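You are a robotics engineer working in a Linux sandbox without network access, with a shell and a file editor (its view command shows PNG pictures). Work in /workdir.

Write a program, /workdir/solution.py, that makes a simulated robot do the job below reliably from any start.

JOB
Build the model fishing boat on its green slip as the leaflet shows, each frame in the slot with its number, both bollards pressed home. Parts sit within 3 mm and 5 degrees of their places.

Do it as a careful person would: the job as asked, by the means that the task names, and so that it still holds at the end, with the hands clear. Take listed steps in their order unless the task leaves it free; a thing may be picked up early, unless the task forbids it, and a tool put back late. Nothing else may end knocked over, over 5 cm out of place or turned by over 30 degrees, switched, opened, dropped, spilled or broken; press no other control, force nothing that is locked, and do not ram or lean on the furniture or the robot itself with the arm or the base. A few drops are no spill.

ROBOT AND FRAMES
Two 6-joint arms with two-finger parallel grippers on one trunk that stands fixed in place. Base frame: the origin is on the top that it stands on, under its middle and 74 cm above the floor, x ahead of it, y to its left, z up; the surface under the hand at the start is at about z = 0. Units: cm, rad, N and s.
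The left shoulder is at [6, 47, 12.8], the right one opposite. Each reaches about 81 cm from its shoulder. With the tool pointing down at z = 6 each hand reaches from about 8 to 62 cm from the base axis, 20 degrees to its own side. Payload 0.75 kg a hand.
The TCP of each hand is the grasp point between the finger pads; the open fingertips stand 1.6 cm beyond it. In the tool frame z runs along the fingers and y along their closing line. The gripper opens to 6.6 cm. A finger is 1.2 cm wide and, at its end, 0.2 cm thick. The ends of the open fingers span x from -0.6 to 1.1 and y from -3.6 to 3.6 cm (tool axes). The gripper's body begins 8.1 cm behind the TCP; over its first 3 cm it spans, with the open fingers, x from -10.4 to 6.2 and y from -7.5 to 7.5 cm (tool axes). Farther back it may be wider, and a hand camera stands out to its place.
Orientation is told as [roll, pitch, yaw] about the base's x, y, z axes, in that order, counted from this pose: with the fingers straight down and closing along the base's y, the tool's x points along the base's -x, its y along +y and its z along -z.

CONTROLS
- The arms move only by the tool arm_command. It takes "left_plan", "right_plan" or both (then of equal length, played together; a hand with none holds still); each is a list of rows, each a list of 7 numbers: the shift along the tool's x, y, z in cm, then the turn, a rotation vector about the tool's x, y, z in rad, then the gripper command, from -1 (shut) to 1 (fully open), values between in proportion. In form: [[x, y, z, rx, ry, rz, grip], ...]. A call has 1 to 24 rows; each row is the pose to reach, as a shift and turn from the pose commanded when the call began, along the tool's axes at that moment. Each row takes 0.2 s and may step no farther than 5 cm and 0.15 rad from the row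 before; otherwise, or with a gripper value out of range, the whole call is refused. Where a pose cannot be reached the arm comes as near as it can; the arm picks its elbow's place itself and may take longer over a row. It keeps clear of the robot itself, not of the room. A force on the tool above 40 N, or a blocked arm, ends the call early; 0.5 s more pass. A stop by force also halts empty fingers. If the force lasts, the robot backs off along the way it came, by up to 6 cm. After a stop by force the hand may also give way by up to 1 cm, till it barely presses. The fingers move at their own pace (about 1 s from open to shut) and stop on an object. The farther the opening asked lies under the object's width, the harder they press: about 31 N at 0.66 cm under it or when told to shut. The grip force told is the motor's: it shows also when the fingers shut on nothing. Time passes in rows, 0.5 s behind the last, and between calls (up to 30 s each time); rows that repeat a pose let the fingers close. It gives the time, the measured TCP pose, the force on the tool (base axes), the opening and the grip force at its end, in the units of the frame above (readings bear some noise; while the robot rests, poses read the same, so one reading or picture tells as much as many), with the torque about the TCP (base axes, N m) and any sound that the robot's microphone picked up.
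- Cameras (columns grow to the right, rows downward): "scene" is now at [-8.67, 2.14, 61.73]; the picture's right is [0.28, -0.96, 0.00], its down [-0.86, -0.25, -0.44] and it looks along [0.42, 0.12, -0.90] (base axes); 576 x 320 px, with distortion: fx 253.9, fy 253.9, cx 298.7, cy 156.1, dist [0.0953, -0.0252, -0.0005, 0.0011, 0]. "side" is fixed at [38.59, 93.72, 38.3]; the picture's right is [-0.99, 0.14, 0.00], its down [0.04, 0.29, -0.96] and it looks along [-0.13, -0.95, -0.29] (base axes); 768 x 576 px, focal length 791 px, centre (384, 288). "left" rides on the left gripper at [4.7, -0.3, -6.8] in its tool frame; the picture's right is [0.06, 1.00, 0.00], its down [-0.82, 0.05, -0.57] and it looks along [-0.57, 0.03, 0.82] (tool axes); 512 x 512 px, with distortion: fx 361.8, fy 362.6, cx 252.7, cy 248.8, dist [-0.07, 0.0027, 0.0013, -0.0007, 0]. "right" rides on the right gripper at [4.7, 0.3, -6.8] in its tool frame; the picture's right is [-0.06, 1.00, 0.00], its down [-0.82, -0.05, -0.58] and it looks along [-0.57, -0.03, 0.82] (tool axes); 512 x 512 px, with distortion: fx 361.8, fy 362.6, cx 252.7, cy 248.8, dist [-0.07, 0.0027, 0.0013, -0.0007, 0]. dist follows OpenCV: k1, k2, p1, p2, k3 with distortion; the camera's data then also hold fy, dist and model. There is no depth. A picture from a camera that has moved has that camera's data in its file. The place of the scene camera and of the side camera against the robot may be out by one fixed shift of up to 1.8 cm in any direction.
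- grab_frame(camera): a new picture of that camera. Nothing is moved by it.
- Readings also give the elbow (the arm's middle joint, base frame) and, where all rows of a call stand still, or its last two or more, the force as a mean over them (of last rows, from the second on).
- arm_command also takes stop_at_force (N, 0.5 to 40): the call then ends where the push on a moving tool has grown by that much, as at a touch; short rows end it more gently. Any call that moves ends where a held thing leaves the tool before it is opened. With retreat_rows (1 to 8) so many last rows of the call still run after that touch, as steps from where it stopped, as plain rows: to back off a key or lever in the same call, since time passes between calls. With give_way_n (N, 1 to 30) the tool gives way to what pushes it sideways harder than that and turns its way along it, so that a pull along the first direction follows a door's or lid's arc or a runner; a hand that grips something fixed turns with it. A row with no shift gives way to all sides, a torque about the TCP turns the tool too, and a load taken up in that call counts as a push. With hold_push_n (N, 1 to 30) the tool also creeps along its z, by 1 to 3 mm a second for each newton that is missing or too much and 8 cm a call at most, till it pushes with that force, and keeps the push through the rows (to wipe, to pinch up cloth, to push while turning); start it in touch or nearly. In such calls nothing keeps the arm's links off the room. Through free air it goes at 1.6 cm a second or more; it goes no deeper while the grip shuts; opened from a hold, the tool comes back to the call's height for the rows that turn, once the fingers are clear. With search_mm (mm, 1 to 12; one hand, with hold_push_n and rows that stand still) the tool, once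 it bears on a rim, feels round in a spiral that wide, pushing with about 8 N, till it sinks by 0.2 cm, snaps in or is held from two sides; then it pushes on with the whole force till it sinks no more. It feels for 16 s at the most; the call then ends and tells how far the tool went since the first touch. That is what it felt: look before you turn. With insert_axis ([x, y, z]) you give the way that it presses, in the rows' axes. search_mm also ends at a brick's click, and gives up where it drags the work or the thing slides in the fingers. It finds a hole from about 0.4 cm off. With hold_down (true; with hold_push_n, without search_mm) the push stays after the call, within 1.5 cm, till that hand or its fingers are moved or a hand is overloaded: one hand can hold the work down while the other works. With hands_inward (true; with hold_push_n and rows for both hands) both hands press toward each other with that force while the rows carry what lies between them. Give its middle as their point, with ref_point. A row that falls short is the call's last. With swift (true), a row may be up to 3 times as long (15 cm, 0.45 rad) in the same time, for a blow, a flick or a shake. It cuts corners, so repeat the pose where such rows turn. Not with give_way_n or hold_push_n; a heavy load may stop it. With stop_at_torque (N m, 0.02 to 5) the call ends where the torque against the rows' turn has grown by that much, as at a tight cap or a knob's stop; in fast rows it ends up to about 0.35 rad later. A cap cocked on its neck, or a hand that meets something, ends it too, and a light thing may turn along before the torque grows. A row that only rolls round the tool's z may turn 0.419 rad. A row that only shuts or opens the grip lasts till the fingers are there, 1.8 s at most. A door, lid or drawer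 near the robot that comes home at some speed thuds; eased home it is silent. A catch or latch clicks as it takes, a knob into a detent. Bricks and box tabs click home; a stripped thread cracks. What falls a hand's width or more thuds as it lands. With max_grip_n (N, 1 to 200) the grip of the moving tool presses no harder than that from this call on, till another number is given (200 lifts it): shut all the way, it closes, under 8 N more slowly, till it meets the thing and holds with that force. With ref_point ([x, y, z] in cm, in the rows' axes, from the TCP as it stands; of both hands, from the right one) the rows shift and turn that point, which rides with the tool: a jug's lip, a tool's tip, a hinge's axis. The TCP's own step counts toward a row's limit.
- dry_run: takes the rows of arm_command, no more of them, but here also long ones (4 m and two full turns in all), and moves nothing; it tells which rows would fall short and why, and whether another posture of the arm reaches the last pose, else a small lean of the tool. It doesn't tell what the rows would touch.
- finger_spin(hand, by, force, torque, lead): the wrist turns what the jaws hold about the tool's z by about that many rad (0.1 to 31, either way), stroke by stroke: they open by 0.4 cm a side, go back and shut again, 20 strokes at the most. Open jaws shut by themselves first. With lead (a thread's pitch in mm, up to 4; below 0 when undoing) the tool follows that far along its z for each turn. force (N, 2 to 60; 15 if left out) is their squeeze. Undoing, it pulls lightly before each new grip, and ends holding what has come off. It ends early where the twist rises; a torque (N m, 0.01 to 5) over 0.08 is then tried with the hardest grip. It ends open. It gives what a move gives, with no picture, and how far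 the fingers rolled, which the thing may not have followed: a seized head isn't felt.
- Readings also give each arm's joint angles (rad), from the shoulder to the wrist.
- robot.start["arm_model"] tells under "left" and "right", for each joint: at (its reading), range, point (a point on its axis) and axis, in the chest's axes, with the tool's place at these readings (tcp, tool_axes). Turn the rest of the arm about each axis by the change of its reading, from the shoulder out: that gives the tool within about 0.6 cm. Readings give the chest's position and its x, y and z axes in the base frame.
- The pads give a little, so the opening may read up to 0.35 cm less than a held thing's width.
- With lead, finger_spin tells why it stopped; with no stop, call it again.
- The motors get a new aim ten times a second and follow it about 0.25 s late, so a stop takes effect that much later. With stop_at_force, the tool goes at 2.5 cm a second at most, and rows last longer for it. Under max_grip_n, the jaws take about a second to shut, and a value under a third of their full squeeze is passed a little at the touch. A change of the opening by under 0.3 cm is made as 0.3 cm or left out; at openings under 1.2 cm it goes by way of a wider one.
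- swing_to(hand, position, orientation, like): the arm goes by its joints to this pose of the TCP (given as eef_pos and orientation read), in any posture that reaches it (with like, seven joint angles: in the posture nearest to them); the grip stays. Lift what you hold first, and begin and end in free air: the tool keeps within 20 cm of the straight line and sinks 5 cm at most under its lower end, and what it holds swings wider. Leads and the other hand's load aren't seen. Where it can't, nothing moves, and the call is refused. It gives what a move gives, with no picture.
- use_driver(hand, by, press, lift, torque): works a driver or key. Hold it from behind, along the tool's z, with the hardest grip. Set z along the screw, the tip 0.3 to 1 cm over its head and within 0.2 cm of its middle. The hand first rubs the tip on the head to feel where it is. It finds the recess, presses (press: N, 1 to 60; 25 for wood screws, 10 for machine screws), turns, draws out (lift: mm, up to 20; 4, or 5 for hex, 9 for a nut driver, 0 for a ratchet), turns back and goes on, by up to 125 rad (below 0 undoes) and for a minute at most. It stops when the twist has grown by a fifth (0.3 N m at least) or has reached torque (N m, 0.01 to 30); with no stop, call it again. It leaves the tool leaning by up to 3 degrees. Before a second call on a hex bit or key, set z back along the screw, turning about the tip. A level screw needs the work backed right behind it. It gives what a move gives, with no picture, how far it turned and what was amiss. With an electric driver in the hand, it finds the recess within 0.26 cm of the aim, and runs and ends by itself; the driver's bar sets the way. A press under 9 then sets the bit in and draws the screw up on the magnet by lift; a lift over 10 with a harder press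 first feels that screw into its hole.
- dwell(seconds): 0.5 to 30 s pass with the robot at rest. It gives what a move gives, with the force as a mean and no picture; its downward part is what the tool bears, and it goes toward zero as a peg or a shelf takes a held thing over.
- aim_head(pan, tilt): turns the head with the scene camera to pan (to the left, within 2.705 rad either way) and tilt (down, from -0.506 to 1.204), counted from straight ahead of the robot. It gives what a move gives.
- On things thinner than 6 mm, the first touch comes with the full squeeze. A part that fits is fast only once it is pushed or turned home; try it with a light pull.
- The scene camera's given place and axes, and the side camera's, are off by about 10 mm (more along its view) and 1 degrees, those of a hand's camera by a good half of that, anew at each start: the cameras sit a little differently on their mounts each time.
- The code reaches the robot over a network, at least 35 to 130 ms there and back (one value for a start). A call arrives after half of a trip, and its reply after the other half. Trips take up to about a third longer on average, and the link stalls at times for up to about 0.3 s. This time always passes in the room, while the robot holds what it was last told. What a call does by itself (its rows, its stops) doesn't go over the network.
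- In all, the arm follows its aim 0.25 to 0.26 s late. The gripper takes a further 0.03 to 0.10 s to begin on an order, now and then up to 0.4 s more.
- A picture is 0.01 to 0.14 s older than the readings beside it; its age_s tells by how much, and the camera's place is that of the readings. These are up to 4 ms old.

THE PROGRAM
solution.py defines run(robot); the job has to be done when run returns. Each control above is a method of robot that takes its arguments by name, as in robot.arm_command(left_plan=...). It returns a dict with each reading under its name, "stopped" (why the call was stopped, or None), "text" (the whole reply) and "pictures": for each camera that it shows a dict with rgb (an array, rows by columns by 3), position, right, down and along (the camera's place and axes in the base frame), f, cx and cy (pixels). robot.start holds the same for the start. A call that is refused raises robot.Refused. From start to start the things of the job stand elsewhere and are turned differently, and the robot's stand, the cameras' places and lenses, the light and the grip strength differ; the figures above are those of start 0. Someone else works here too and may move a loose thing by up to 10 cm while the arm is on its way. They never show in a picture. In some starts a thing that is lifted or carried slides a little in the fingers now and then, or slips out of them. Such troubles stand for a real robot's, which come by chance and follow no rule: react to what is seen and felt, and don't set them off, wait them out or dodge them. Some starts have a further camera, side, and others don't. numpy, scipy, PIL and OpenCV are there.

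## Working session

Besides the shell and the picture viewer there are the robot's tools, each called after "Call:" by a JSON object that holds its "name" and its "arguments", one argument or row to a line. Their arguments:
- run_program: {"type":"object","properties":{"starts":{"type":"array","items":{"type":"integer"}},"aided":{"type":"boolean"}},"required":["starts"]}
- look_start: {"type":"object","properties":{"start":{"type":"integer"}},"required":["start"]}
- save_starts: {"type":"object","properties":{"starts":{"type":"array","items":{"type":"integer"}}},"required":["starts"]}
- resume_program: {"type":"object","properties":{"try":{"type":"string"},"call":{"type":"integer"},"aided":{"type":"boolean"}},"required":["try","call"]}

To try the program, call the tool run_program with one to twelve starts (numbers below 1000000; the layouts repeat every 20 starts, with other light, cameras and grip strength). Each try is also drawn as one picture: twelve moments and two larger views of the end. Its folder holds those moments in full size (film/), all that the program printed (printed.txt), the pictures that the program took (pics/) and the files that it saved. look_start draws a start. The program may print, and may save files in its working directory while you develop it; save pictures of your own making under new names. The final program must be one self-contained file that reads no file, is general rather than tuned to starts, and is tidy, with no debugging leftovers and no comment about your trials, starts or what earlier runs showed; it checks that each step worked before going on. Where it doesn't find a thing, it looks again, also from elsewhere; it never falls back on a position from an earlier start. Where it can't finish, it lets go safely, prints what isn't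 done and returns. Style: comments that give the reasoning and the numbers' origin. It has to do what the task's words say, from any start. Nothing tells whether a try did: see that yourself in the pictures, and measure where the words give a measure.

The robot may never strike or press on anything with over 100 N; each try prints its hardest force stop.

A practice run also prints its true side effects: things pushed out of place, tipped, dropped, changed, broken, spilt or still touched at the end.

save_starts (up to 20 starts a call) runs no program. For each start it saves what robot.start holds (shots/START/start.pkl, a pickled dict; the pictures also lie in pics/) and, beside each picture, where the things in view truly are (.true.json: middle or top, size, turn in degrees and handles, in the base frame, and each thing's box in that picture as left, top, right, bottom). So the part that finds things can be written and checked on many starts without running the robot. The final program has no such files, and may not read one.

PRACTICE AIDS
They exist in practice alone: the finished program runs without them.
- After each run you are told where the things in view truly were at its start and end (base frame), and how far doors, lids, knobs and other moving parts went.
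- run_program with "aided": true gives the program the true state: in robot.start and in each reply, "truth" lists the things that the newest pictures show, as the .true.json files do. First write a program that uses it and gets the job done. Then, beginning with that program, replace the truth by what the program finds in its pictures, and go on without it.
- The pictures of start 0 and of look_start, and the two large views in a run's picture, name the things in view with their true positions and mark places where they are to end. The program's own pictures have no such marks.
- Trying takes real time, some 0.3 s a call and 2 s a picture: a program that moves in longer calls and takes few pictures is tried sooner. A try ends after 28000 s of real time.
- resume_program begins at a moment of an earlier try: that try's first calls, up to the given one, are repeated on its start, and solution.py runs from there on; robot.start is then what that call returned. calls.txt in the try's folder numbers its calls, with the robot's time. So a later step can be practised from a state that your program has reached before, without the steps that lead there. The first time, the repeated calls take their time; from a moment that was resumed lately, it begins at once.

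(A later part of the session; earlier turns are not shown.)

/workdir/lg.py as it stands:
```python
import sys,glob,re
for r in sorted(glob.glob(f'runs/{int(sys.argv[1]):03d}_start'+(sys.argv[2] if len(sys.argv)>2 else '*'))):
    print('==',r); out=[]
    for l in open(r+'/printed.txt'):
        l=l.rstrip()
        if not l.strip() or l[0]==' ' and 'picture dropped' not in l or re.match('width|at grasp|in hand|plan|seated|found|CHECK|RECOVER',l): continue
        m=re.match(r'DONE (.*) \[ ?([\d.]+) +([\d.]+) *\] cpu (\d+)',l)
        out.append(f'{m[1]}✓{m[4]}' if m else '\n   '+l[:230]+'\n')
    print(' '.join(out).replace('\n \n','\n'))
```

Call:
{"name": "run_program", "arguments": {
  "starts": [100,102,104,107,111,112,113,114,115,116,117]
}}

```text
start 100: the program ran to its end; ended at 2278 s after 1276 calls; force stops 0; side effects: none; picture: runs/037_start100/film.png
truly, at the start (base frame, cm): boat keel middle [46.3, 4.9, 5.4], turned -90.0 degrees; red dot frame middle [25.7, 38.5, 3.5], turned 0.0 degrees; orange dot frame middle [41.3, 38.5, 3.5], turned 0.0 degrees; yellow dot frame middle [30.9, 38.5, 3.5], turned 0.0 degrees; green dot frame middle [46.5, 38.5, 3.5], turned 0.0 degrees; blue dot frame middle [36.1, 38.5, 3.5], turned 0.0 degrees; purple dot frame middle [20.5, 38.5, 3.5], turned 0.0 degrees; deck stringer middle [35.5, 25.8, 2.2], turned 0.0 degrees; deck stringer middle [35.5, 29.4, 2.2], turned 0.0 degrees; boat deck middle [36.7, 5.0, 2.7], turned -90.0 degrees; white wheelhouse middle [42.0, -19.1, 3.0], turned -109.0 degrees; wheelhouse roof middle [29.7, -28.7, 1.5], turned 3.0 degrees; hatch cover middle [50.5, -34.6, 1.2], turned 1.0 degrees; boat funnel middle [36.8, -26.6, 3.8], turned -56.0 degrees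; tall mast middle [25.0, -17.5, 7.2], turned -90.0 degrees; short mast middle [25.0, -22.5, 5.4], turned -90.0 degrees
truly, at the end (base frame, cm): boat keel middle [23.1, 4.8, 7.6], turned -90.0 degrees; red dot frame middle [23.0, 15.9, 8.1], turned -90.0 degrees; orange dot frame middle [23.0, 11.5, 8.1], turned 90.0 degrees; yellow dot frame middle [23.0, 7.1, 8.1], turned -91.0 degrees; green dot frame middle [23.1, 2.7, 8.1], turned 90.0 degrees; blue dot frame middle [23.1, -1.7, 8.1], turned -90.0 degrees; purple dot frame middle [23.1, -6.1, 8.1], turned -90.0 degrees; deck stringer middle [20.5, 7.1, 10.3], turned -90.0 degrees; deck stringer middle [25.6, 7.1, 10.3], turned -90.0 degrees; boat deck middle [23.1, 4.9, 11.6], turned -90.0 degrees; white wheelhouse middle [23.1, 10.3, 13.2], turned 90.0 degrees; wheelhouse roof middle [23.1, 10.3, 15.2], turned -90.0 degrees; hatch cover middle [23.1, 0.3, 12.3], turned 90.0 degrees; boat funnel middle [23.1, 5.1, 14.0], turned 94.0 degrees; tall mast middle [23.1, -4.3, 17.4], turned 134.0 degrees; short mast middle [23.0, 15.7, 15.6], turned -121.0 degrees

start 102: the program ran to its end; ended at 2432 s after 1280 calls; force stops 0; side effects: none; picture: runs/037_start102/film.png
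truly, at the start (base frame, cm): boat keel middle [51.3, -5.1, 5.4], turned -90.0 degrees; red dot frame middle [30.7, 28.5, 3.5], turned 0.0 degrees; orange dot frame middle [46.3, 28.5, 3.5], turned 0.0 degrees; yellow dot frame middle [35.9, 28.5, 3.5], turned 0.0 degrees; green dot frame middle [51.5, 28.5, 3.5], turned 0.0 degrees; blue dot frame middle [41.1, 28.5, 3.5], turned 0.0 degrees; purple dot frame middle [25.5, 28.5, 3.5], turned 0.0 degrees; deck stringer middle [40.5, 15.8, 2.2], turned 0.0 degrees; deck stringer middle [40.5, 19.4, 2.2], turned 0.0 degrees; boat deck middle [41.7, -5.0, 2.7], turned -90.0 degrees; white wheelhouse middle [46.8, -27.2, 3.0], turned 0.0 degrees; wheelhouse roof middle [43.9, -48.4, 1.2], turned -11.0 degrees; hatch cover middle [34.7, -32.8, 1.5], turned 83.0 degrees; boat funnel middle [52.5, -40.7, 3.8], turned 44.0 degrees; tall mast middle [30.0, -27.5, 7.2], turned -90.0 degrees; short mast middle [30.0, -32.5, 5.4], turned -90.0 degrees
truly, at the end (base frame, cm): boat keel middle [28.0, -5.0, 7.6], turned -90.0 degrees; red dot frame middle [28.0, 6.1, 8.1], turned -90.0 degrees; orange dot frame middle [28.0, 1.7, 8.1], turned 92.0 degrees; yellow dot frame middle [28.0, -2.7, 8.1], turned -88.0 degrees; green dot frame middle [28.0, -7.1, 8.1], turned 92.0 degrees; blue dot frame middle [28.0, -11.5, 8.1], turned -90.0 degrees; purple dot frame middle [28.0, -15.9, 8.1], turned -90.0 degrees; deck stringer middle [25.4, -2.7, 10.3], turned -90.0 degrees; deck stringer middle [30.6, -2.7, 10.3], turned -90.0 degrees; boat deck middle [28.0, -4.9, 11.6], turned -90.0 degrees; white wheelhouse middle [28.0, 0.5, 13.2], turned 90.0 degrees; wheelhouse roof middle [28.0, 0.5, 15.2], turned -90.0 degrees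; hatch cover middle [28.1, -9.5, 12.3], turned 90.0 degrees; boat funnel middle [28.0, -4.7, 14.0], turned 170.0 degrees; tall mast middle [28.0, -14.1, 17.4], turned 122.0 degrees; short mast middle [28.0, 5.9, 15.6], turned 59.0 degrees

start 104: the program ran to its end; ended at 2035 s after 1141 calls; force stops 0; side effects: none; picture: runs/037_start104/film.png
truly, at the start (base frame, cm): boat keel middle [51.3, -10.1, 5.4], turned -90.0 degrees; red dot frame middle [30.7, 23.5, 3.5], turned 0.0 degrees; orange dot frame middle [46.3, 23.5, 3.5], turned 0.0 degrees; yellow dot frame middle [35.9, 23.5, 3.5], turned 0.0 degrees; green dot frame middle [51.5, 23.5, 3.5], turned 0.0 degrees; blue dot frame middle [41.1, 23.5, 3.5], turned 0.0 degrees; purple dot frame middle [25.5, 23.5, 3.5], turned 0.0 degrees; deck stringer middle [40.5, 10.8, 2.2], turned 0.0 degrees; deck stringer middle [40.5, 14.4, 2.2], turned 0.0 degrees; boat deck middle [41.7, -10.0, 2.7], turned -90.0 degrees; white wheelhouse middle [48.4, -36.6, 3.0], turned 98.0 degrees; wheelhouse roof middle [39.0, -43.9, 1.5], turned -112.0 degrees; hatch cover middle [51.6, -46.8, 1.8], turned 100.0 degrees; boat funnel middle [35.5, -51.4, 3.8], turned 80.0 degrees; tall mast middle [30.0, -32.5, 7.2], turned -90.0 degrees; short mast middle [30.0, -37.5, 5.4], turned -90.0 degrees
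truly, at the end (base frame, cm): boat keel middle [28.1, -10.0, 7.6], turned -90.0 degrees; red dot frame middle [28.1, 1.1, 8.1], turned -90.0 degrees; orange dot frame middle [28.1, -3.3, 8.1], turned 90.0 degrees; yellow dot frame middle [28.1, -7.7, 8.1], turned 90.0 degrees; green dot frame middle [28.1, -12.1, 8.1], turned -90.0 degrees; blue dot frame middle [28.1, -16.5, 8.1], turned -90.0 degrees; purple dot frame middle [28.1, -20.9, 8.1], turned -90.0 degrees; deck stringer middle [25.5, -7.7, 10.3], turned -90.0 degrees; deck stringer middle [30.7, -7.6, 10.3], turned -90.0 degrees; boat deck middle [28.1, -9.9, 11.6], turned -90.0 degrees; white wheelhouse middle [28.1, -4.5, 13.2], turned 90.0 degrees; wheelhouse roof middle [28.1, -4.5, 15.2], turned -90.0 degrees; hatch cover middle [28.1, -14.5, 12.3], turned 90.0 degrees; boat funnel middle [28.1, -9.7, 14.0], turned 20.0 degrees; tall mast middle [28.1, -19.1, 17.4], turned -180.0 degrees; short mast middle [28.1, 0.9, 15.6], turned 53.0 degrees

start 107: the program ran to its end; ended at 2184 s after 1171 calls; force stops 0; side effects: none; picture: runs/037_start107/film.png
truly, at the start (base frame, cm): boat keel middle [51.3, -5.1, 5.4], turned -90.0 degrees; red dot frame middle [30.7, 28.5, 3.5], turned 0.0 degrees; orange dot frame middle [46.3, 28.5, 3.5], turned 0.0 degrees; yellow dot frame middle [35.9, 28.5, 3.5], turned 0.0 degrees; green dot frame middle [51.5, 28.5, 3.5], turned 0.0 degrees; blue dot frame middle [41.1, 28.5, 3.5], turned 0.0 degrees; purple dot frame middle [25.5, 28.5, 3.5], turned 0.0 degrees; deck stringer middle [40.5, 15.8, 2.2], turned 0.0 degrees; deck stringer middle [40.5, 19.4, 2.2], turned 0.0 degrees; boat deck middle [41.7, -5.0, 2.7],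 turned -90.0 degrees; white wheelhouse middle [48.5, -29.5, 3.0], turned -90.0 degrees; wheelhouse roof middle [32.8, -46.5, 1.5], turned 99.0 degrees; hatch cover middle [49.2, -41.9, 2.0], turned 11.0 degrees; boat funnel middle [34.2, -34.3, 3.8], turned 48.0 degrees; tall mast middle [30.0, -27.5, 7.2], turned -90.0 degrees; short mast middle [30.0, -32.5, 5.4], turned -90.0 degrees
truly, at the end (base frame, cm): boat keel middle [28.1, -5.1, 7.6], turned -90.0 degrees; red dot frame middle [28.1, 6.0, 8.1], turned -89.0 degrees; orange dot frame middle [28.1, 1.6, 8.1], turned 91.0 degrees; yellow dot frame middle [28.1, -2.8, 8.1], turned -90.0 degrees; green dot frame middle [28.1, -7.2, 8.1], turned 90.0 degrees; blue dot frame middle [28.1, -11.6, 8.1], turned -90.0 degrees; purple dot frame middle [28.1, -16.0, 8.1], turned -90.0 degrees; deck stringer middle [25.6, -2.8, 10.3], turned -90.0 degrees; deck stringer middle [30.8, -2.6, 10.3], turned -90.0 degrees; boat deck middle [28.1, -5.0, 11.6], turned -90.0 degrees; white wheelhouse middle [28.1, 0.4, 13.2], turned -90.0 degrees; wheelhouse roof middle [28.1, 0.4, 15.2], turned 90.0 degrees; hatch cover middle [28.1, -9.6, 12.3], turned 90.0 degrees; boat funnel middle [28.1, -4.8, 14.0], turned -8.0 degrees; tall mast middle [28.1, -14.2, 17.4], turned -123.0 degrees; short mast middle [28.2, 5.8, 15.6], turned 61.0 degrees

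start 111: the program ran to its end; ended at 1990 s after 1120 calls; force stops 0; side effects: none; picture: runs/037_start111/film.png
truly, at the start (base frame, cm): boat keel middle [51.3, -5.1, 5.4], turned -90.0 degrees; red dot frame middle [30.7, 28.5, 3.5], turned 0.0 degrees; orange dot frame middle [46.3, 28.5, 3.5], turned 0.0 degrees; yellow dot frame middle [35.9, 28.5, 3.5], turned 0.0 degrees; green dot frame middle [51.5, 28.5, 3.5], turned 0.0 degrees; blue dot frame middle [41.1, 28.5, 3.5], turned 0.0 degrees; purple dot frame middle [25.5, 28.5, 3.5], turned 0.0 degrees; deck stringer middle [40.5, 15.8, 2.2], turned 0.0 degrees; deck stringer middle [40.5, 19.4, 2.2], turned 0.0 degrees; boat deck middle [41.7, -5.0, 2.7], turned -90.0 degrees; white wheelhouse middle [40.3, -40.8, 3.0], turned -78.0 degrees; wheelhouse roof middle [53.2, -48.2, 1.1], turned 1.0 degrees; hatch cover middle [52.2, -29.8, 1.5], turned 127.0 degrees; boat funnel middle [41.7, -50.0, 1.0], turned -5.0 degrees; tall mast middle [30.0, -27.5, 7.2], turned -90.0 degrees; short mast middle [30.0, -32.5, 5.4], turned -90.0 degrees
truly, at the end (base frame, cm): boat keel middle [27.9, -4.7, 7.6], turned -90.0 degrees; red dot frame middle [27.9, 6.4, 8.1], turned -90.0 degrees; orange dot frame middle [27.9, 2.0, 8.1], turned 89.0 degrees; yellow dot frame middle [27.8, -2.4, 8.1], turned -90.0 degrees; green dot frame middle [27.8, -6.8, 8.1], turned 89.0 degrees; blue dot frame middle [27.8, -11.2, 8.1], turned -90.0 degrees; purple dot frame middle [27.8, -15.6, 8.1], turned -90.0 degrees; deck stringer middle [25.3, -2.2, 10.3], turned -90.0 degrees; deck stringer middle [30.4, -2.3, 10.3], turned -90.0 degrees; boat deck middle [27.8, -4.6, 11.6], turned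 -90.0 degrees; white wheelhouse middle [27.9, 0.8, 13.2], turned -90.0 degrees; wheelhouse roof middle [27.9, 0.8, 15.2], turned -90.0 degrees; hatch cover middle [27.8, -9.2, 12.3], turned 90.0 degrees; boat funnel middle [27.8, -4.4, 14.0], turned 177.0 degrees; tall mast middle [27.9, -13.8, 17.4], turned -80.0 degrees; short mast middle [27.9, 6.2, 15.6], turned -165.0 degrees

start 112: the program ran to its end; ended at 6017 s after 2599 calls; force stops 0; side effects: none; picture: runs/037_start112/film.png
truly, at the start (base frame, cm): boat keel middle [51.3, -5.1, 5.4], turned -90.0 degrees; red dot frame middle [30.7, 28.5, 3.5], turned 0.0 degrees; orange dot frame middle [46.3, 28.5, 3.5], turned 0.0 degrees; yellow dot frame middle [35.9, 28.5, 3.5], turned 0.0 degrees; green dot frame middle [51.5, 28.5, 3.5], turned 0.0 degrees; blue dot frame middle [41.1, 28.5, 3.5], turned 0.0 degrees; purple dot frame middle [25.5, 28.5, 3.5], turned 0.0 degrees; deck stringer middle [40.5, 15.8, 2.2], turned 0.0 degrees; deck stringer middle [40.5, 19.4, 2.2], turned 0.0 degrees; boat deck middle [41.7, -5.0, 2.7], turned -90.0 degrees; white wheelhouse middle [52.1, -30.6, 3.0], turned 178.0 degrees; wheelhouse roof middle [52.6, -47.6, 1.4], turned 71.0 degrees; hatch cover middle [36.1, -45.1, 1.5], turned -81.0 degrees; boat funnel middle [33.9, -27.3, 3.8], turned 156.0 degrees; tall mast middle [30.0, -27.5, 7.2], turned -90.0 degrees; short mast middle [30.0, -32.5, 5.4], turned -90.0 degrees
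truly, at the end (base frame, cm): boat keel middle [28.4, -7.4, 7.6], turned -90.0 degrees; red dot frame middle [28.5, 3.7, 8.1], turned -90.0 degrees; orange dot frame middle [28.5, -0.7, 8.1], turned 90.0 degrees; yellow dot frame middle [28.4, -5.1, 8.1], turned -90.0 degrees; green dot frame middle [28.4, -9.5, 8.1], turned 90.0 degrees; blue dot frame middle [28.4, -13.9, 8.1], turned -90.0 degrees; purple dot frame middle [28.4, -18.3, 8.1], turned -90.0 degrees; deck stringer middle [25.8, -5.0, 10.3], turned -90.0 degrees; deck stringer middle [31.0, -5.0, 10.3], turned -90.0 degrees; boat deck middle [28.4, -7.4, 11.6], turned -90.0 degrees; white wheelhouse middle [38.1, -0.9, 3.4], turned 65.0 degrees; wheelhouse roof middle [40.2, -1.8, 3.6], turned 68.0 degrees; hatch cover middle [28.4, -11.9, 12.3], turned -90.0 degrees; boat funnel middle [28.3, -7.2, 14.0], turned 81.0 degrees; tall mast middle [28.4, -16.5, 17.4], turned 143.0 degrees; short mast middle [28.5, 3.4, 15.6], turned -165.0 degrees

start 113: the program ran to its end; ended at 1926 s after 1087 calls; force stops 0; side effects: none; picture: runs/037_start113/film.png
truly, at the start (base frame, cm): boat keel middle [51.3, -0.1, 5.4], turned -90.0 degrees; red dot frame middle [30.7, 33.5, 3.5], turned 0.0 degrees; orange dot frame middle [46.3, 33.5, 3.5], turned 0.0 degrees; yellow dot frame middle [35.9, 33.5, 3.5], turned 0.0 degrees; green dot frame middle [51.5, 33.5, 3.5], turned 0.0 degrees; blue dot frame middle [41.1, 33.5, 3.5], turned 0.0 degrees; purple dot frame middle [25.5, 33.5, 3.5], turned 0.0 degrees; deck stringer middle [40.5, 20.8, 2.2], turned 0.0 degrees; deck stringer middle [40.5, 24.4, 2.2], turned 0.0 degrees; boat deck middle [41.7, 0.0, 2.7], turned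 -90.0 degrees; white wheelhouse middle [46.0, -24.9, 3.0], turned -15.0 degrees; wheelhouse roof middle [39.4, -43.0, 1.3], turned 100.0 degrees; hatch cover middle [36.7, -28.7, 1.5], turned 41.0 degrees; boat funnel middle [53.0, -45.4, 1.0], turned -179.0 degrees; tall mast middle [30.0, -22.5, 7.2], turned -90.0 degrees; short mast middle [30.0, -27.5, 5.4], turned -90.0 degrees
truly, at the end (base frame, cm): boat keel middle [28.1, -0.1, 7.6], turned -90.0 degrees; red dot frame middle [28.1, 11.0, 8.1], turned -90.0 degrees; orange dot frame middle [28.1, 6.6, 8.1], turned 90.0 degrees; yellow dot frame middle [28.1, 2.2, 8.1], turned -89.0 degrees; green dot frame middle [28.1, -2.2, 8.1], turned 90.0 degrees; blue dot frame middle [28.1, -6.6, 8.1], turned 90.0 degrees; purple dot frame middle [28.1, -11.0, 8.1], turned -91.0 degrees; deck stringer middle [25.5, 2.3, 10.3], turned -90.0 degrees; deck stringer middle [30.7, 2.2, 10.3], turned -90.0 degrees; boat deck middle [28.1, 0.0, 11.6], turned -90.0 degrees; white wheelhouse middle [28.1, 5.4, 13.2], turned 90.0 degrees; wheelhouse roof middle [28.1, 5.4, 15.2], turned 90.0 degrees; hatch cover middle [28.1, -4.6, 12.3], turned 90.0 degrees; boat funnel middle [28.1, 0.2, 14.0], turned 41.0 degrees; tall mast middle [28.2, -9.2, 17.4], turned 131.0 degrees; short mast middle [28.1, 10.8, 15.6], turned 30.0 degrees

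start 114: the program ran to its end; ended at 2362 s after 1297 calls; force stops 0; side effects: none; picture: runs/037_start114/film.png
truly, at the start (base frame, cm): boat keel middle [51.3, -10.1, 5.4], turned -90.0 degrees; red dot frame middle [30.7, 23.5, 3.5], turned 0.0 degrees; orange dot frame middle [46.3, 23.5, 3.5], turned 0.0 degrees; yellow dot frame middle [35.9, 23.5, 3.5], turned 0.0 degrees; green dot frame middle [51.5, 23.5, 3.5], turned 0.0 degrees; blue dot frame middle [41.1, 23.5, 3.5], turned 0.0 degrees; purple dot frame middle [25.5, 23.5, 3.5], turned 0.0 degrees; deck stringer middle [40.5, 10.8, 2.2], turned 0.0 degrees; deck stringer middle [40.5, 14.4, 2.2], turned 0.0 degrees; boat deck middle [41.7, -10.0, 2.7], turned -90.0 degrees; white wheelhouse middle [51.2, -35.2, 3.0], turned -154.0 degrees; wheelhouse roof middle [43.0, -51.8, 1.5], turned 51.0 degrees; hatch cover middle [36.7, -38.0, 1.5], turned 149.0 degrees; boat funnel middle [43.7, -33.2, 3.8], turned -128.0 degrees; tall mast middle [30.0, -32.5, 7.2], turned -90.0 degrees; short mast middle [30.0, -37.5, 5.4], turned -90.0 degrees
truly, at the end (base frame, cm): boat keel middle [28.1, -10.1, 7.6], turned -90.0 degrees; red dot frame middle [28.0, 1.0, 8.1], turned -90.0 degrees; orange dot frame middle [28.1, -3.4, 8.1], turned 90.0 degrees; yellow dot frame middle [28.1, -7.8, 8.1], turned 90.0 degrees; green dot frame middle [28.1, -12.2, 8.1], turned -90.0 degrees; blue dot frame middle [28.1, -16.6, 8.1], turned -90.0 degrees; purple dot frame middle [28.1, -21.0, 8.1], turned -90.0 degrees; deck stringer middle [25.5, -7.6, 10.3], turned -90.0 degrees; deck stringer middle [30.6, -7.8, 10.3], turned -90.0 degrees; boat deck middle [28.1, -10.0, 11.6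], turned -90.0 degrees; white wheelhouse middle [28.1, -4.6, 13.2], turned -90.0 degrees; wheelhouse roof middle [28.1, -4.6, 15.2], turned -90.0 degrees; hatch cover middle [28.1, -14.6, 12.3], turned -90.0 degrees; boat funnel middle [28.1, -9.8, 14.0], turned 147.0 degrees; tall mast middle [28.1, -19.2, 17.4], turned 80.0 degrees; short mast middle [28.0, 0.8, 15.6], turned -166.0 degrees

start 115: the program ran to its end; ended at 1758 s after 993 calls; force stops 0; side effects: none; picture: runs/037_start115/film.png
truly, at the start (base frame, cm): boat keel middle [46.3, 4.9, 5.4], turned -90.0 degrees; red dot frame middle [25.7, 38.5, 3.5], turned 0.0 degrees; orange dot frame middle [41.3, 38.5, 3.5], turned 0.0 degrees; yellow dot frame middle [30.9, 38.5, 3.5], turned 0.0 degrees; green dot frame middle [46.5, 38.5, 3.5], turned 0.0 degrees; blue dot frame middle [36.1, 38.5, 3.5], turned 0.0 degrees; purple dot frame middle [20.5, 38.5, 3.5], turned 0.0 degrees; deck stringer middle [35.5, 25.8, 2.2], turned 0.0 degrees; deck stringer middle [35.5, 29.4, 2.2], turned 0.0 degrees; boat deck middle [36.7, 5.0, 2.7], turned -90.0 degrees; white wheelhouse middle [44.5, -22.9, 3.0], turned 8.0 degrees; wheelhouse roof middle [44.4, -35.5, 1.5], turned -61.0 degrees; hatch cover middle [34.5, -19.5, 2.1], turned -90.0 degrees; boat funnel middle [32.4, -31.3, 3.8], turned -166.0 degrees; tall mast middle [25.0, -17.5, 7.2], turned -90.0 degrees; short mast middle [25.0, -22.5, 5.4], turned -90.0 degrees
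truly, at the end (base frame, cm): boat keel middle [23.0, 4.9, 7.6], turned -90.0 degrees; red dot frame middle [23.0, 16.0, 8.1], turned -90.0 degrees; orange dot frame middle [23.0, 11.6, 8.1], turned -90.0 degrees; yellow dot frame middle [23.0, 7.2, 8.1], turned -90.0 degrees; green dot frame middle [23.0, 2.8, 8.1], turned -90.0 degrees; blue dot frame middle [23.0, -1.6, 8.1], turned -91.0 degrees; purple dot frame middle [23.0, -6.0, 8.1], turned -91.0 degrees; deck stringer middle [20.4, 7.3, 10.3], turned -90.0 degrees; deck stringer middle [25.6, 7.1, 10.3], turned -90.0 degrees; boat deck middle [23.0, 5.0, 11.6], turned -90.0 degrees; white wheelhouse middle [23.0, 10.4, 13.2], turned 90.0 degrees; wheelhouse roof middle [23.0, 10.4, 15.2], turned 90.0 degrees; hatch cover middle [23.0, 0.4, 12.3], turned -90.0 degrees; boat funnel middle [23.0, 5.1, 14.0], turned -9.0 degrees; tall mast middle [23.0, -4.2, 17.4], turned -121.0 degrees; short mast middle [23.0, 15.8, 15.6], turned -119.0 degrees

start 116: the program ran to its end; ended at 2221 s after 1202 calls; force stops 0; side effects: none; picture: runs/037_start116/film.png
truly, at the start (base frame, cm): boat keel middle [51.3, -5.1, 5.4], turned -90.0 degrees; red dot frame middle [30.7, 28.5, 3.5], turned 0.0 degrees; orange dot frame middle [46.3, 28.5, 3.5], turned 0.0 degrees; yellow dot frame middle [35.9, 28.5, 3.5], turned 0.0 degrees; green dot frame middle [51.5, 28.5, 3.5], turned 0.0 degrees; blue dot frame middle [41.1, 28.5, 3.5], turned 0.0 degrees; purple dot frame middle [25.5, 28.5, 3.5], turned 0.0 degrees; deck stringer middle [40.5, 15.8, 2.2], turned 0.0 degrees; deck stringer middle [40.5, 19.4, 2.2], turned 0.0 degrees; boat deck middle [41.7, -5.0, 2.7], turned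 -90.0 degrees; white wheelhouse middle [52.6, -35.7, 3.0], turned -147.0 degrees; wheelhouse roof middle [46.7, -45.5, 1.5], turned 140.0 degrees; hatch cover middle [41.2, -33.1, 1.5], turned 21.0 degrees; boat funnel middle [34.2, -30.3, 3.8], turned -87.0 degrees; tall mast middle [30.0, -27.5, 7.2], turned -90.0 degrees; short mast middle [30.0, -32.5, 5.4], turned -90.0 degrees
truly, at the end (base frame, cm): boat keel middle [28.0, -4.9, 7.6], turned -90.0 degrees; red dot frame middle [28.0, 6.2, 8.1], turned -91.0 degrees; orange dot frame middle [28.0, 1.8, 8.1], turned 89.0 degrees; yellow dot frame middle [28.0, -2.6, 8.1], turned 89.0 degrees; green dot frame middle [28.0, -7.0, 8.1], turned 89.0 degrees; blue dot frame middle [28.0, -11.4, 8.1], turned -90.0 degrees; purple dot frame middle [27.9, -15.8, 8.1], turned -90.0 degrees; deck stringer middle [25.4, -2.4, 10.3], turned -90.0 degrees; deck stringer middle [30.6, -2.7, 10.3], turned -90.0 degrees; boat deck middle [28.0, -4.9, 11.6], turned -90.0 degrees; white wheelhouse middle [28.0, 0.5, 13.2], turned -90.0 degrees; wheelhouse roof middle [28.0, 0.5, 15.2], turned 90.0 degrees; hatch cover middle [28.0, -9.5, 12.3], turned -90.0 degrees; boat funnel middle [27.9, -4.7, 14.0], turned -164.0 degrees; tall mast middle [28.0, -14.1, 17.4], turned 99.0 degrees; short mast middle [28.0, 5.9, 15.6], turned 62.0 degrees

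start 117: the program ran to its end; ended at 1860 s after 1107 calls; force stops 0; side effects: none; picture: runs/037_start117/film.png
truly, at the start (base frame, cm): boat keel middle [51.3, 4.9, 5.4], turned -90.0 degrees; red dot frame middle [30.7, 38.5, 3.5], turned 0.0 degrees; orange dot frame middle [46.3, 38.5, 3.5], turned 0.0 degrees; yellow dot frame middle [35.9, 38.5, 3.5], turned 0.0 degrees; green dot frame middle [51.5, 38.5, 3.5], turned 0.0 degrees; blue dot frame middle [41.1, 38.5, 3.5], turned 0.0 degrees; purple dot frame middle [25.5, 38.5, 3.5], turned 0.0 degrees; deck stringer middle [40.5, 25.8, 2.2], turned 0.0 degrees; deck stringer middle [40.5, 29.4, 2.2], turned 0.0 degrees; boat deck middle [41.7, 5.0, 2.7], turned -90.0 degrees; white wheelhouse middle [46.9, -36.6, 3.0], turned -164.0 degrees; wheelhouse roof middle [47.3, -27.1, 2.0], turned -166.0 degrees; hatch cover middle [39.5, -34.9, 1.5], turned -91.0 degrees; boat funnel middle [34.5, -22.4, 3.8], turned 104.0 degrees; tall mast middle [30.0, -17.5, 7.2], turned -90.0 degrees; short mast middle [30.0, -22.5, 5.4], turned -90.0 degrees
truly, at the end (base frame, cm): boat keel middle [28.0, 4.9, 7.6], turned -90.0 degrees; red dot frame middle [28.0, 16.0, 8.1], turned -90.0 degrees; orange dot frame middle [28.0, 11.6, 8.1], turned 90.0 degrees; yellow dot frame middle [28.0, 7.2, 8.1], turned -90.0 degrees; green dot frame middle [28.0, 2.8, 8.1], turned 89.0 degrees; blue dot frame middle [28.0, -1.6, 8.1], turned -90.0 degrees; purple dot frame middle [28.0, -6.0, 8.1], turned -90.0 degrees; deck stringer middle [25.5, 7.1, 10.3], turned -90.0 degrees; deck stringer middle [30.6, 7.2, 10.3], turned -90.0 degrees; boat deck middle [28.0, 5.0, 11.6], turned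 -90.0 degrees; white wheelhouse middle [28.1, 10.4, 13.2], turned 90.0 degrees; wheelhouse roof middle [28.1, 10.4, 15.2], turned -90.0 degrees; hatch cover middle [28.0, 0.4, 12.3], turned -90.0 degrees; boat funnel middle [28.0, 5.2, 14.0], turned 38.0 degrees; tall mast middle [28.0, -4.2, 17.4], turned 118.0 degrees; short mast middle [28.0, 15.8, 15.6], turned -167.0 degrees
```

```bash
cd /workdir && python lg.py 37 | sed -E 's/(frame [0-9]|stringer [0-9]|keel|deck|bollard [0-9]|hatch|funnel|roof|wheelhouse|tall mast|short mast)✓[0-9]+ ?/./g' | cut -c1-260
```

```text
== runs/037_start100

   BEGUN 58 [-23.2  -5. ]
 ...............
   lay bollard 2 [-13.3 -23.6   0.5] [1.  0.  0.1] 2.77
   bollard 2: it does not go home
 ...
   review set() {'hatch': [0.09, 0.38], 'funnel': [0.02, 0.09], 'roof': [0.08, 0.48], 'bollard 1': [0.03, 0.09], 'bollard 2': [0.01, 0.18], 'tall mast': [0.02, 0.23], 'short mast': [0.03, 0.07]}
   NOT DONE []

== runs/037_start102

   BEGUN 50 [-28.    5.1]
 .
   pass frame 1 4.11
 .
   pass frame 2 4.13
 .............
   lay bollard 2 [ 18.4 -26.6   3.1] [ 0.  0. -1.] 9.32
   lay bollard 2 [ 15.  -22.4   3.1] [ 0.  0. -1.] 10.28
   lay bollard 2 [ 17.3 -18.5   3.1] [ 0.  0. -1.] 10.36
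   bollard 2: there is no place to lay it down
   bollard 2: there is no place to lay it down
   bollard 2: there is no place to lay it down
   bollard 2: there is no place to lay it down
   lay bollard 2 [ 13.1 -18.4   3.1] [ 0.  0. -1.] 12.07
   lay bollard 2 [ 14.9 -29.5   3.1] [ 0.  0. -1.] 10.7
   lay bollard 2 [ 17.3 -12.3   3.1] [ 0.  0. -1.] 11.6
   bollard 2: there is no place to lay it down
   bollard 2: there is no place to lay it down
   bollard 2: there is no place to lay it down
   bollard 2: there is no place to lay it down
   bollard 2: there is no place to lay it down
   FAILED bollard 2 [ 59.86 166.6 ] cpu 400
 ..
   review set() {'hatch': [0.04, 0.79], 'funnel': [0.01, 0.18], 'roof': [0.08, 0.72], 'bollard 1': [0.02, 0.13], 'tall mast': [0.01, 0.29], 'short mast': [0.02, 0.26]}
   bollard 2: there is no place to lay it down
   bollard 2: there is no place to lay it down
   bollard 2: there is no place to lay it down
   bollard 2: there is no place to lay it down
   bollard 2: there is no place to lay it down
   bollard 2: there is no place to lay it down
   bollard 2: there is no place to lay it down
   bollard 2: there is no place to lay it down
   bollard 2: there is no place to lay it down
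   FAILED bollard 2 [ 60.99 141.05] cpu 482
   review set() {'hatch': [0.06, 0.41], 'funnel': [0.01, 0.13], 'roof': [0.11, 0.81], 'bollard 1': [0.04, 0.6], 'tall mast': [0.01, 0.2], 'short mast': [0.04, 0.08]}
   bollard 2: there is no place to lay it down
   bollard 2: there is no place to lay it down
   bollard 2: there is no place to lay it down
   bollard 2: there is no place to lay it down
   bollard 2: there is no place to lay it down
   bollard 2: there is no place to lay it down
   bollard 2: there is no place to lay it down
   bollard 2: there is no place to lay it down
   bollard 2: there is no place to lay it down
   FAILED bollard 2 [ 61.   144.96] cpu 525
   review set() {'hatch': [0.08, 0.41], 'funnel': [0.03, 0.2], 'roof': [0.09, 0.34], 'bollard 1': [0.06, 0.78], 'tall mast': [0.02, 0.09], 'short mast': [0.03, 0.23]}
   NOT DONE ['bollard 2']

== runs/037_start104

   BEGUN 54 [-28.4  10.2]
 ..
   pass frame 2 4.11
 .
   pass frame 3 4.12
 ............
   lay bollard 2 [ 13.4 -28.2   1.4] [1.  0.  0.1] 2.75
 ...
   review set() {'hatch': [0.06, 0.72], 'funnel': [0.02, 0.48], 'roof': [0.08, 0.65], 'bollard 1': [0.02, 0.07], 'bollard 2': [0.02, 0.13], 'tall mast': [0.03, 0.19], 'short mast': [0.04, 0.29]}
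   NOT DONE []

== runs/037_start107

   BEGUN 48 [-27.9   5. ]
 .
   pass frame 1 4.11
 .
   pass frame 2 4.08
 .....
   stringer 1: no grasp leads to its place
 ........
   lay bollard 2 [ 15.  -30.7   1.4] [1.  0.  0.1] 2.72
 ...
   review set() {'hatch': [0.08, 0.87], 'funnel': [0.01, 0.17], 'roof': [0.1, 0.99], 'bollard 1': [0.02, 0.08], 'bollard 2': [0.02, 0.03], 'tall mast': [0.01, 0.16], 'short mast': [0.05, 0.1]}
   NOT DONE []

== runs/037_start111

   BEGUN 46 [-28.2   5.2]
 .
   pass frame 1 4.11
 .
   pass frame 2 4.15
 ................
   review set() {'hatch': [0.04, 0.73], 'funnel': [0.04, 0.29], 'roof': [0.07, 0.47], 'bollard 1': [0.02, 0.14], 'bollard 2': [0.02, 0.16], 'tall mast': [0.03, 0.11], 'short mast': [0.03, 0.15]}
   NOT DONE []

== runs/037_start112

   BEGUN 46 [-28.1   4.9]
 .
   pass frame 1 4.1
 .
   pass frame 2 4.1
 .......
   deck: it does not go in
 ......
   bollard 2: the fingers did not shut on it
   bollard 2: it is not where it was
 .
   tall mast: it is not where it was
   lay tall mast [ 15.8 -31.7   1.1] [ 0.49 -0.3   0.82] 6.71
 ..
   refuted roof [ 0.1  2.6 14.8]
   refuted roof [10.2 -4.3  1.9]
   refuted roof [12.1 -6.6  1.5]
   refuted roof [10.4  8.3  1.4]
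   refuted roof [12.1  6.   1.4]
   refuted roof [12.1  4.7  1.5]
   refuted roof [11.8  1.9  1.5]
   refuted roof [ 8.2 -6.   1.5]
   not found ['roof']
   review {'roof'} {'hatch': [0.1, 0.73], 'funnel': [0.06, 0.76], 'bollard 1': [0.03, 0.47], 'bollard 2': [0.03, 1.19], 'tall mast': [0.09, 0.36], 'short mast': [0.05, 0.67]}
   roof: it is nowhere to be seen
   not found ['roof']
   roof: it is nowhere to be seen
   refuted roof [11.7  3.9  1.7]
   not found ['roof']
   roof: it is nowhere to be seen
   refuted roof [11.4  3.8  1.8]
   not found ['roof']
   roof: it is nowhere to be seen
   not found ['roof']
   roof: it is nowhere to be seen
   not found ['roof']
   roof: it is nowhere to be seen
   not found ['roof']
   roof: it is nowhere to be seen
   not found ['roof']
   roof: it is nowhere to be seen
   not found ['roof']
   roof: it is nowhere to be seen
   FAILED roof  cpu 832
   review set() {'hatch': [0.08, 0.66], 'funnel': [0.05, 0.03], 'bollard 1': [0.05, 1.02], 'bollard 2': [0.06, 2.1], 'tall mast': [0.01, 0.27], 'short mast': [0.01, 0.11]}
   roof: it is nowhere to be seen
   not found ['roof']
   roof: it is nowhere to be seen
   refuted roof [11.6  4.   1.5]
   not found ['roof']
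   roof: it is nowhere to be seen
   refuted roof [11.7  3.8  1.6]
   not found ['roof']
   roof: it is nowhere to be seen
   not found ['roof']
   roof: it is nowhere to be seen
   not found ['roof']
   roof: it is nowhere to be seen
   refuted roof [10.4  5.7  1.4]
   not found ['roof']
   roof: it is nowhere to be seen
   not found ['roof']
   roof: it is nowhere to be seen
   not found ['roof']
   roof: it is nowhere to be seen
   FAILED roof  cpu 1146
   review set() {'hatch': [0.08, 0.64], 'funnel': [0.06, 0.33], 'bollard 1': [0.05, 1.25], 'bollard 2': [0.08, 2.01], 'tall mast': [0.03, 0.43], 'short mast': [0.02, 0.19]}
   NOT DONE ['roof']

== runs/037_start113

   BEGUN 49 [-28.3  -0.1]
 .
   pass frame 1 4.13
 ............
   roof: it is not where it was
 ...
   tall mast: it does not go down
 ..
   review set() {'hatch': [0.07, 0.55], 'funnel': [0.03, 0.02], 'roof': [0.08, 0.46], 'bollard 1': [0.02, 0.11], 'bollard 2': [0.02, 0.19], 'tall mast': [0.04, 0.15], 'short mast': [0.01, 0.07]}
   NOT DONE []

== runs/037_start114

   BEGUN 55 [-28.6   9.7]
 ..
   pass frame 2 4.11
 .
   pass frame 3 4.07
 .....
   stringer 2: it does not go down
 ..........
   review set() {'hatch': [0.06, 0.86], 'funnel': [0.02, 0.11], 'roof': [0.09, 0.88], 'bollard 1': [0.02, 0.09], 'bollard 2': [0.02, 0.1], 'tall mast': [0.02, 0.13], 'short mast': [0.01, 0.18]}
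   NOT DONE []

== runs/037_start115

   BEGUN 58 [-22.9  -5. ]
 .............
   roof: the fingers did not shut on it
 ..
   lay bollard 2 [ -9.5 -28.9   0.5] [1.  0.  0.1] 3.01
 ...
   review set() {'hatch': [0.06, 0.18], 'funnel': [0.02, 0.24], 'roof': [0.07, 0.6], 'bollard 1': [0.02, 0.12], 'bollard 2': [0.03, 0.1], 'tall mast': [0.01, 0.05], 'short mast': [0.01, 0.08]}
   NOT DONE []

== runs/037_start116

   BEGUN 48 [-29.   5.]
 .
   pass frame 1 4.09
 .
   pass frame 2 4.1
 .............
   lay bollard 2 [ 12.3 -16.3   1.4] [ 0.96 -0.26  0.1 ] 2.56
 ..
   short mast: it does not go down
 .
   review set() {'hatch': [0.06, 0.76], 'funnel': [0.01, 0.11], 'roof': [0.08, 0.43], 'bollard 1': [0.03, 0.16], 'bollard 2': [0.01, 0.27], 'tall mast': [0.04, 0.22], 'short mast': [0.01, 0.13]}
   NOT DONE []

== runs/037_start117

   BEGUN 51 [-27.8  -5.3]
 .............
   lay roof [-13.4  -6.5   0. ] [0. 0. 1.] 1.1
 ..
   lay bollard 2 [ -8.2 -12.6   0.5] [1.  0.  0.1] 3.06
 ...
   review set() {'hatch': [0.07, 0.35], 'funnel': [0.01, 0.34], 'roof': [0.07, 0.65], 'bollard 1': [0.01, 0.23], 'bollard 2': [0.02, 0.21], 'tall mast': [0.02, 0.15], 'short mast': [0.03, 0.22]}
   NOT DONE []
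```

```bash
cd /workdir && awk '/DONE bollard 1/{f=1} f' runs/037_start102/printed.txt | grep -v "^      \|^     " | head -90 | cut -c1-170; grep "found bollard" runs/037_start102/printed.txt | head -3
```

```text
DONE bollard 1 [0. 0.] cpu 261
CHECKPOINT bollard1 call 826
plan bollard 2 right 6.93 put inf [-0.   0.   1.5] [-0.  0.  1.] [-1.  0. -0.]
  [252 r bollard 2] jump 1.2 boat:0.71/106
  [253 r bollard 2] jump 0.3 boat:0.74/116
at grasp [-0.   0.6  0.4] mm [-0.3 -0.1 -0.2] deg
width 0.96 23.5
  [254 r bollard 2] jump 0.2 bollard 2:0.96/27 boat:0.69/101
in hand [0.5 0.1 0.9] mm [-0.2 -0.9  0. ] deg
lay bollard 2 [ 18.4 -26.6   3.1] [ 0.  0. -1.] 9.32
  [255 r bollard 2] jump 0.8 bollard 2:0.89/27
  [256 r bollard 2] jump 0.3 bollard 2:0.86/29
  [257 r bollard 2] jump 0.5 
plan bollard 2 right 5.67 put inf [-0.  -0.   2.3] [-0. -0.  1.] [0.71 0.71 0.  ]
  [258 r bollard 2] jump 0.5 boat:0.62/29
  [259 r bollard 2] jump 0.4 boat:1.00/11
at grasp [ 0.1 -0.1 -0.3] mm [0.2 0.2 0.1] deg
width 1.26 23.0
  [260 r bollard 2] jump 0.3 bollard 2:0.89/37
in hand [-0.5 -0.1 -0.7] mm [-0.1 -0.2  0.3] deg
lay bollard 2 [ 15.  -22.4   3.1] [ 0.  0. -1.] 10.28
  [261 r bollard 2] jump 0.8 bollard 2:0.89/38
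  [262 r bollard 2] jump 0.3 bollard 2:0.81/37
  [263 r bollard 2] jump 0.8 
plan bollard 2 right 5.59 put inf [-0.   0.   2.3] [-0.  0.  1.] [ 0.87 -0.5   0.  ]
  [264 r bollard 2] jump 0.5 
  [265 r bollard 2] jump 0.3 
at grasp [-1.1 -0.5 -1.1] mm [-0.1 -0.1 -0.1] deg
width 1.26 22.3
  [266 r bollard 2] jump 0.5 bollard 2:0.88/40
in hand [-0.7 -0.1 -0.6] mm [0.3 0.5 0.2] deg
lay bollard 2 [ 17.3 -18.5   3.1] [ 0.  0. -1.] 10.36
  [267 r bollard 2] jump 0.4 bollard 2:0.88/41
  [268 r bollard 2] jump 0.2 bollard 2:0.86/42
  [269 r bollard 2] jump 0.5 
plan bollard 2 right 5.32 put inf [-0.   0.   2.3] [-0.  0.  1.] [ 0.26 -0.97  0.  ]
  [270 r bollard 2] jump 0.3 
  [271 r bollard 2] jump 0.4 
at grasp [-1.   0.3 -1.7] mm [-0.2 -0.   0.1] deg
width 1.26 23.2
  [272 r bollard 2] jump 0.3 bollard 2:0.90/40
in hand [ 0.   0.  -0.2] mm [ 0.3 -0.1  0.2] deg

bollard 2: there is no place to lay it down
RECOVER bollard 2
CHECKPOINT trouble1 call 904
  [273 l bollard 2] jump 1.9 boat:0.72/1029
  [274 r bollard 2] jump 1.2 bollard 2:0.95/40

bollard 2: there is no place to lay it down
RECOVER bollard 2
CHECKPOINT trouble2 call 912
  [275 l bollard 2] jump 0.6 boat:0.85/1266
  [276 r bollard 2] jump 0.2 bollard 2:0.92/39

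bollard 2: there is no place to lay it down
RECOVER bollard 2
CHECKPOINT trouble3 call 920
  [277 l bollard 2] jump 1.2 boat:0.86/977
  [278 r bollard 2] jump 0.2 bollard 2:0.93/40

bollard 2: there is no place to lay it down
RECOVER bollard 2
CHECKPOINT trouble4 call 927
  [279 l bollard 2] jump 1.2 boat:0.75/1124
  [280 r bollard 2] jump 0.1 bollard 2:0.92/39
lay bollard 2 [ 13.1 -18.4   3.1] [ 0.  0. -1.] 12.07
  [281 r bollard 2] jump 0.4 bollard 2:0.93/40
  [282 r bollard 2] jump 0.2 bollard 2:0.76/41
  [283 r bollard 2] jump 0.8 boat:0.64/168
plan bollard 2 right 6.82 put inf [0.  0.  2.3] [-0.  0.  1.] [-0.97  0.26 -0.  ]
  [284 r bollard 2] jump 0.9 boat:0.55/86
  [285 r bollard 2] jump 0.2 boat:0.54/63
at grasp [-0.9 -1.1 -1. ] mm [ 0.2 -0.3  0. ] deg
width 1.26 22.7
  [286 r bollard 2] jump 0.7 bollard 2:0.95/37 boat:0.56/97
in hand [ 0.2  0.1 -0.2] mm [ 0.8 -0.1  0.1] deg
lay bollard 2 [ 14.9 -29.5   3.1] [ 0.  0. -1.] 10.7
  [287 r bollard 2] jump 0.6 bollard 2:0.97/38
  [288 r bollard 2] jump 0.4 bollard 2:0.90/39
  [289 r bollard 2] jump 0.3 
plan bollard 2 right 5.98 put inf [0.  0.  2.3] [0. 0. 1.] [ 0. -1.  0.]
  [290 r bollard 2] jump 0.6 boat:0.67/138
  [291 r bollard 2] jump 0.4 boat:0.59/89
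at grasp [-0.4 -0.4 -0.8] mm [ 0.3  0.2 -0. ] deg
width 1.26 22.8
  [292 r bollard 2] jump 0.4 bollard 2:0.92/37 boat:0.56/88
in hand [-0.5  0.2 -0.4] mm [ 0.8  0.  -0.1] deg
lay bollard 2 [ 17.3 -12.3   3.1] [ 0.  0. -1.] 11.6
  [293 r bollard 2] jump 1.7 bollard 2:0.97/37 boat:0.47/183
found bollard 2 0.99 [ -6.4 -21.9   1.1] [ 0. -0. -1.]
found bollard 1 1.15 [ -6.2 -25.1   0.7] [ 1.   -0.01  0.09]
```

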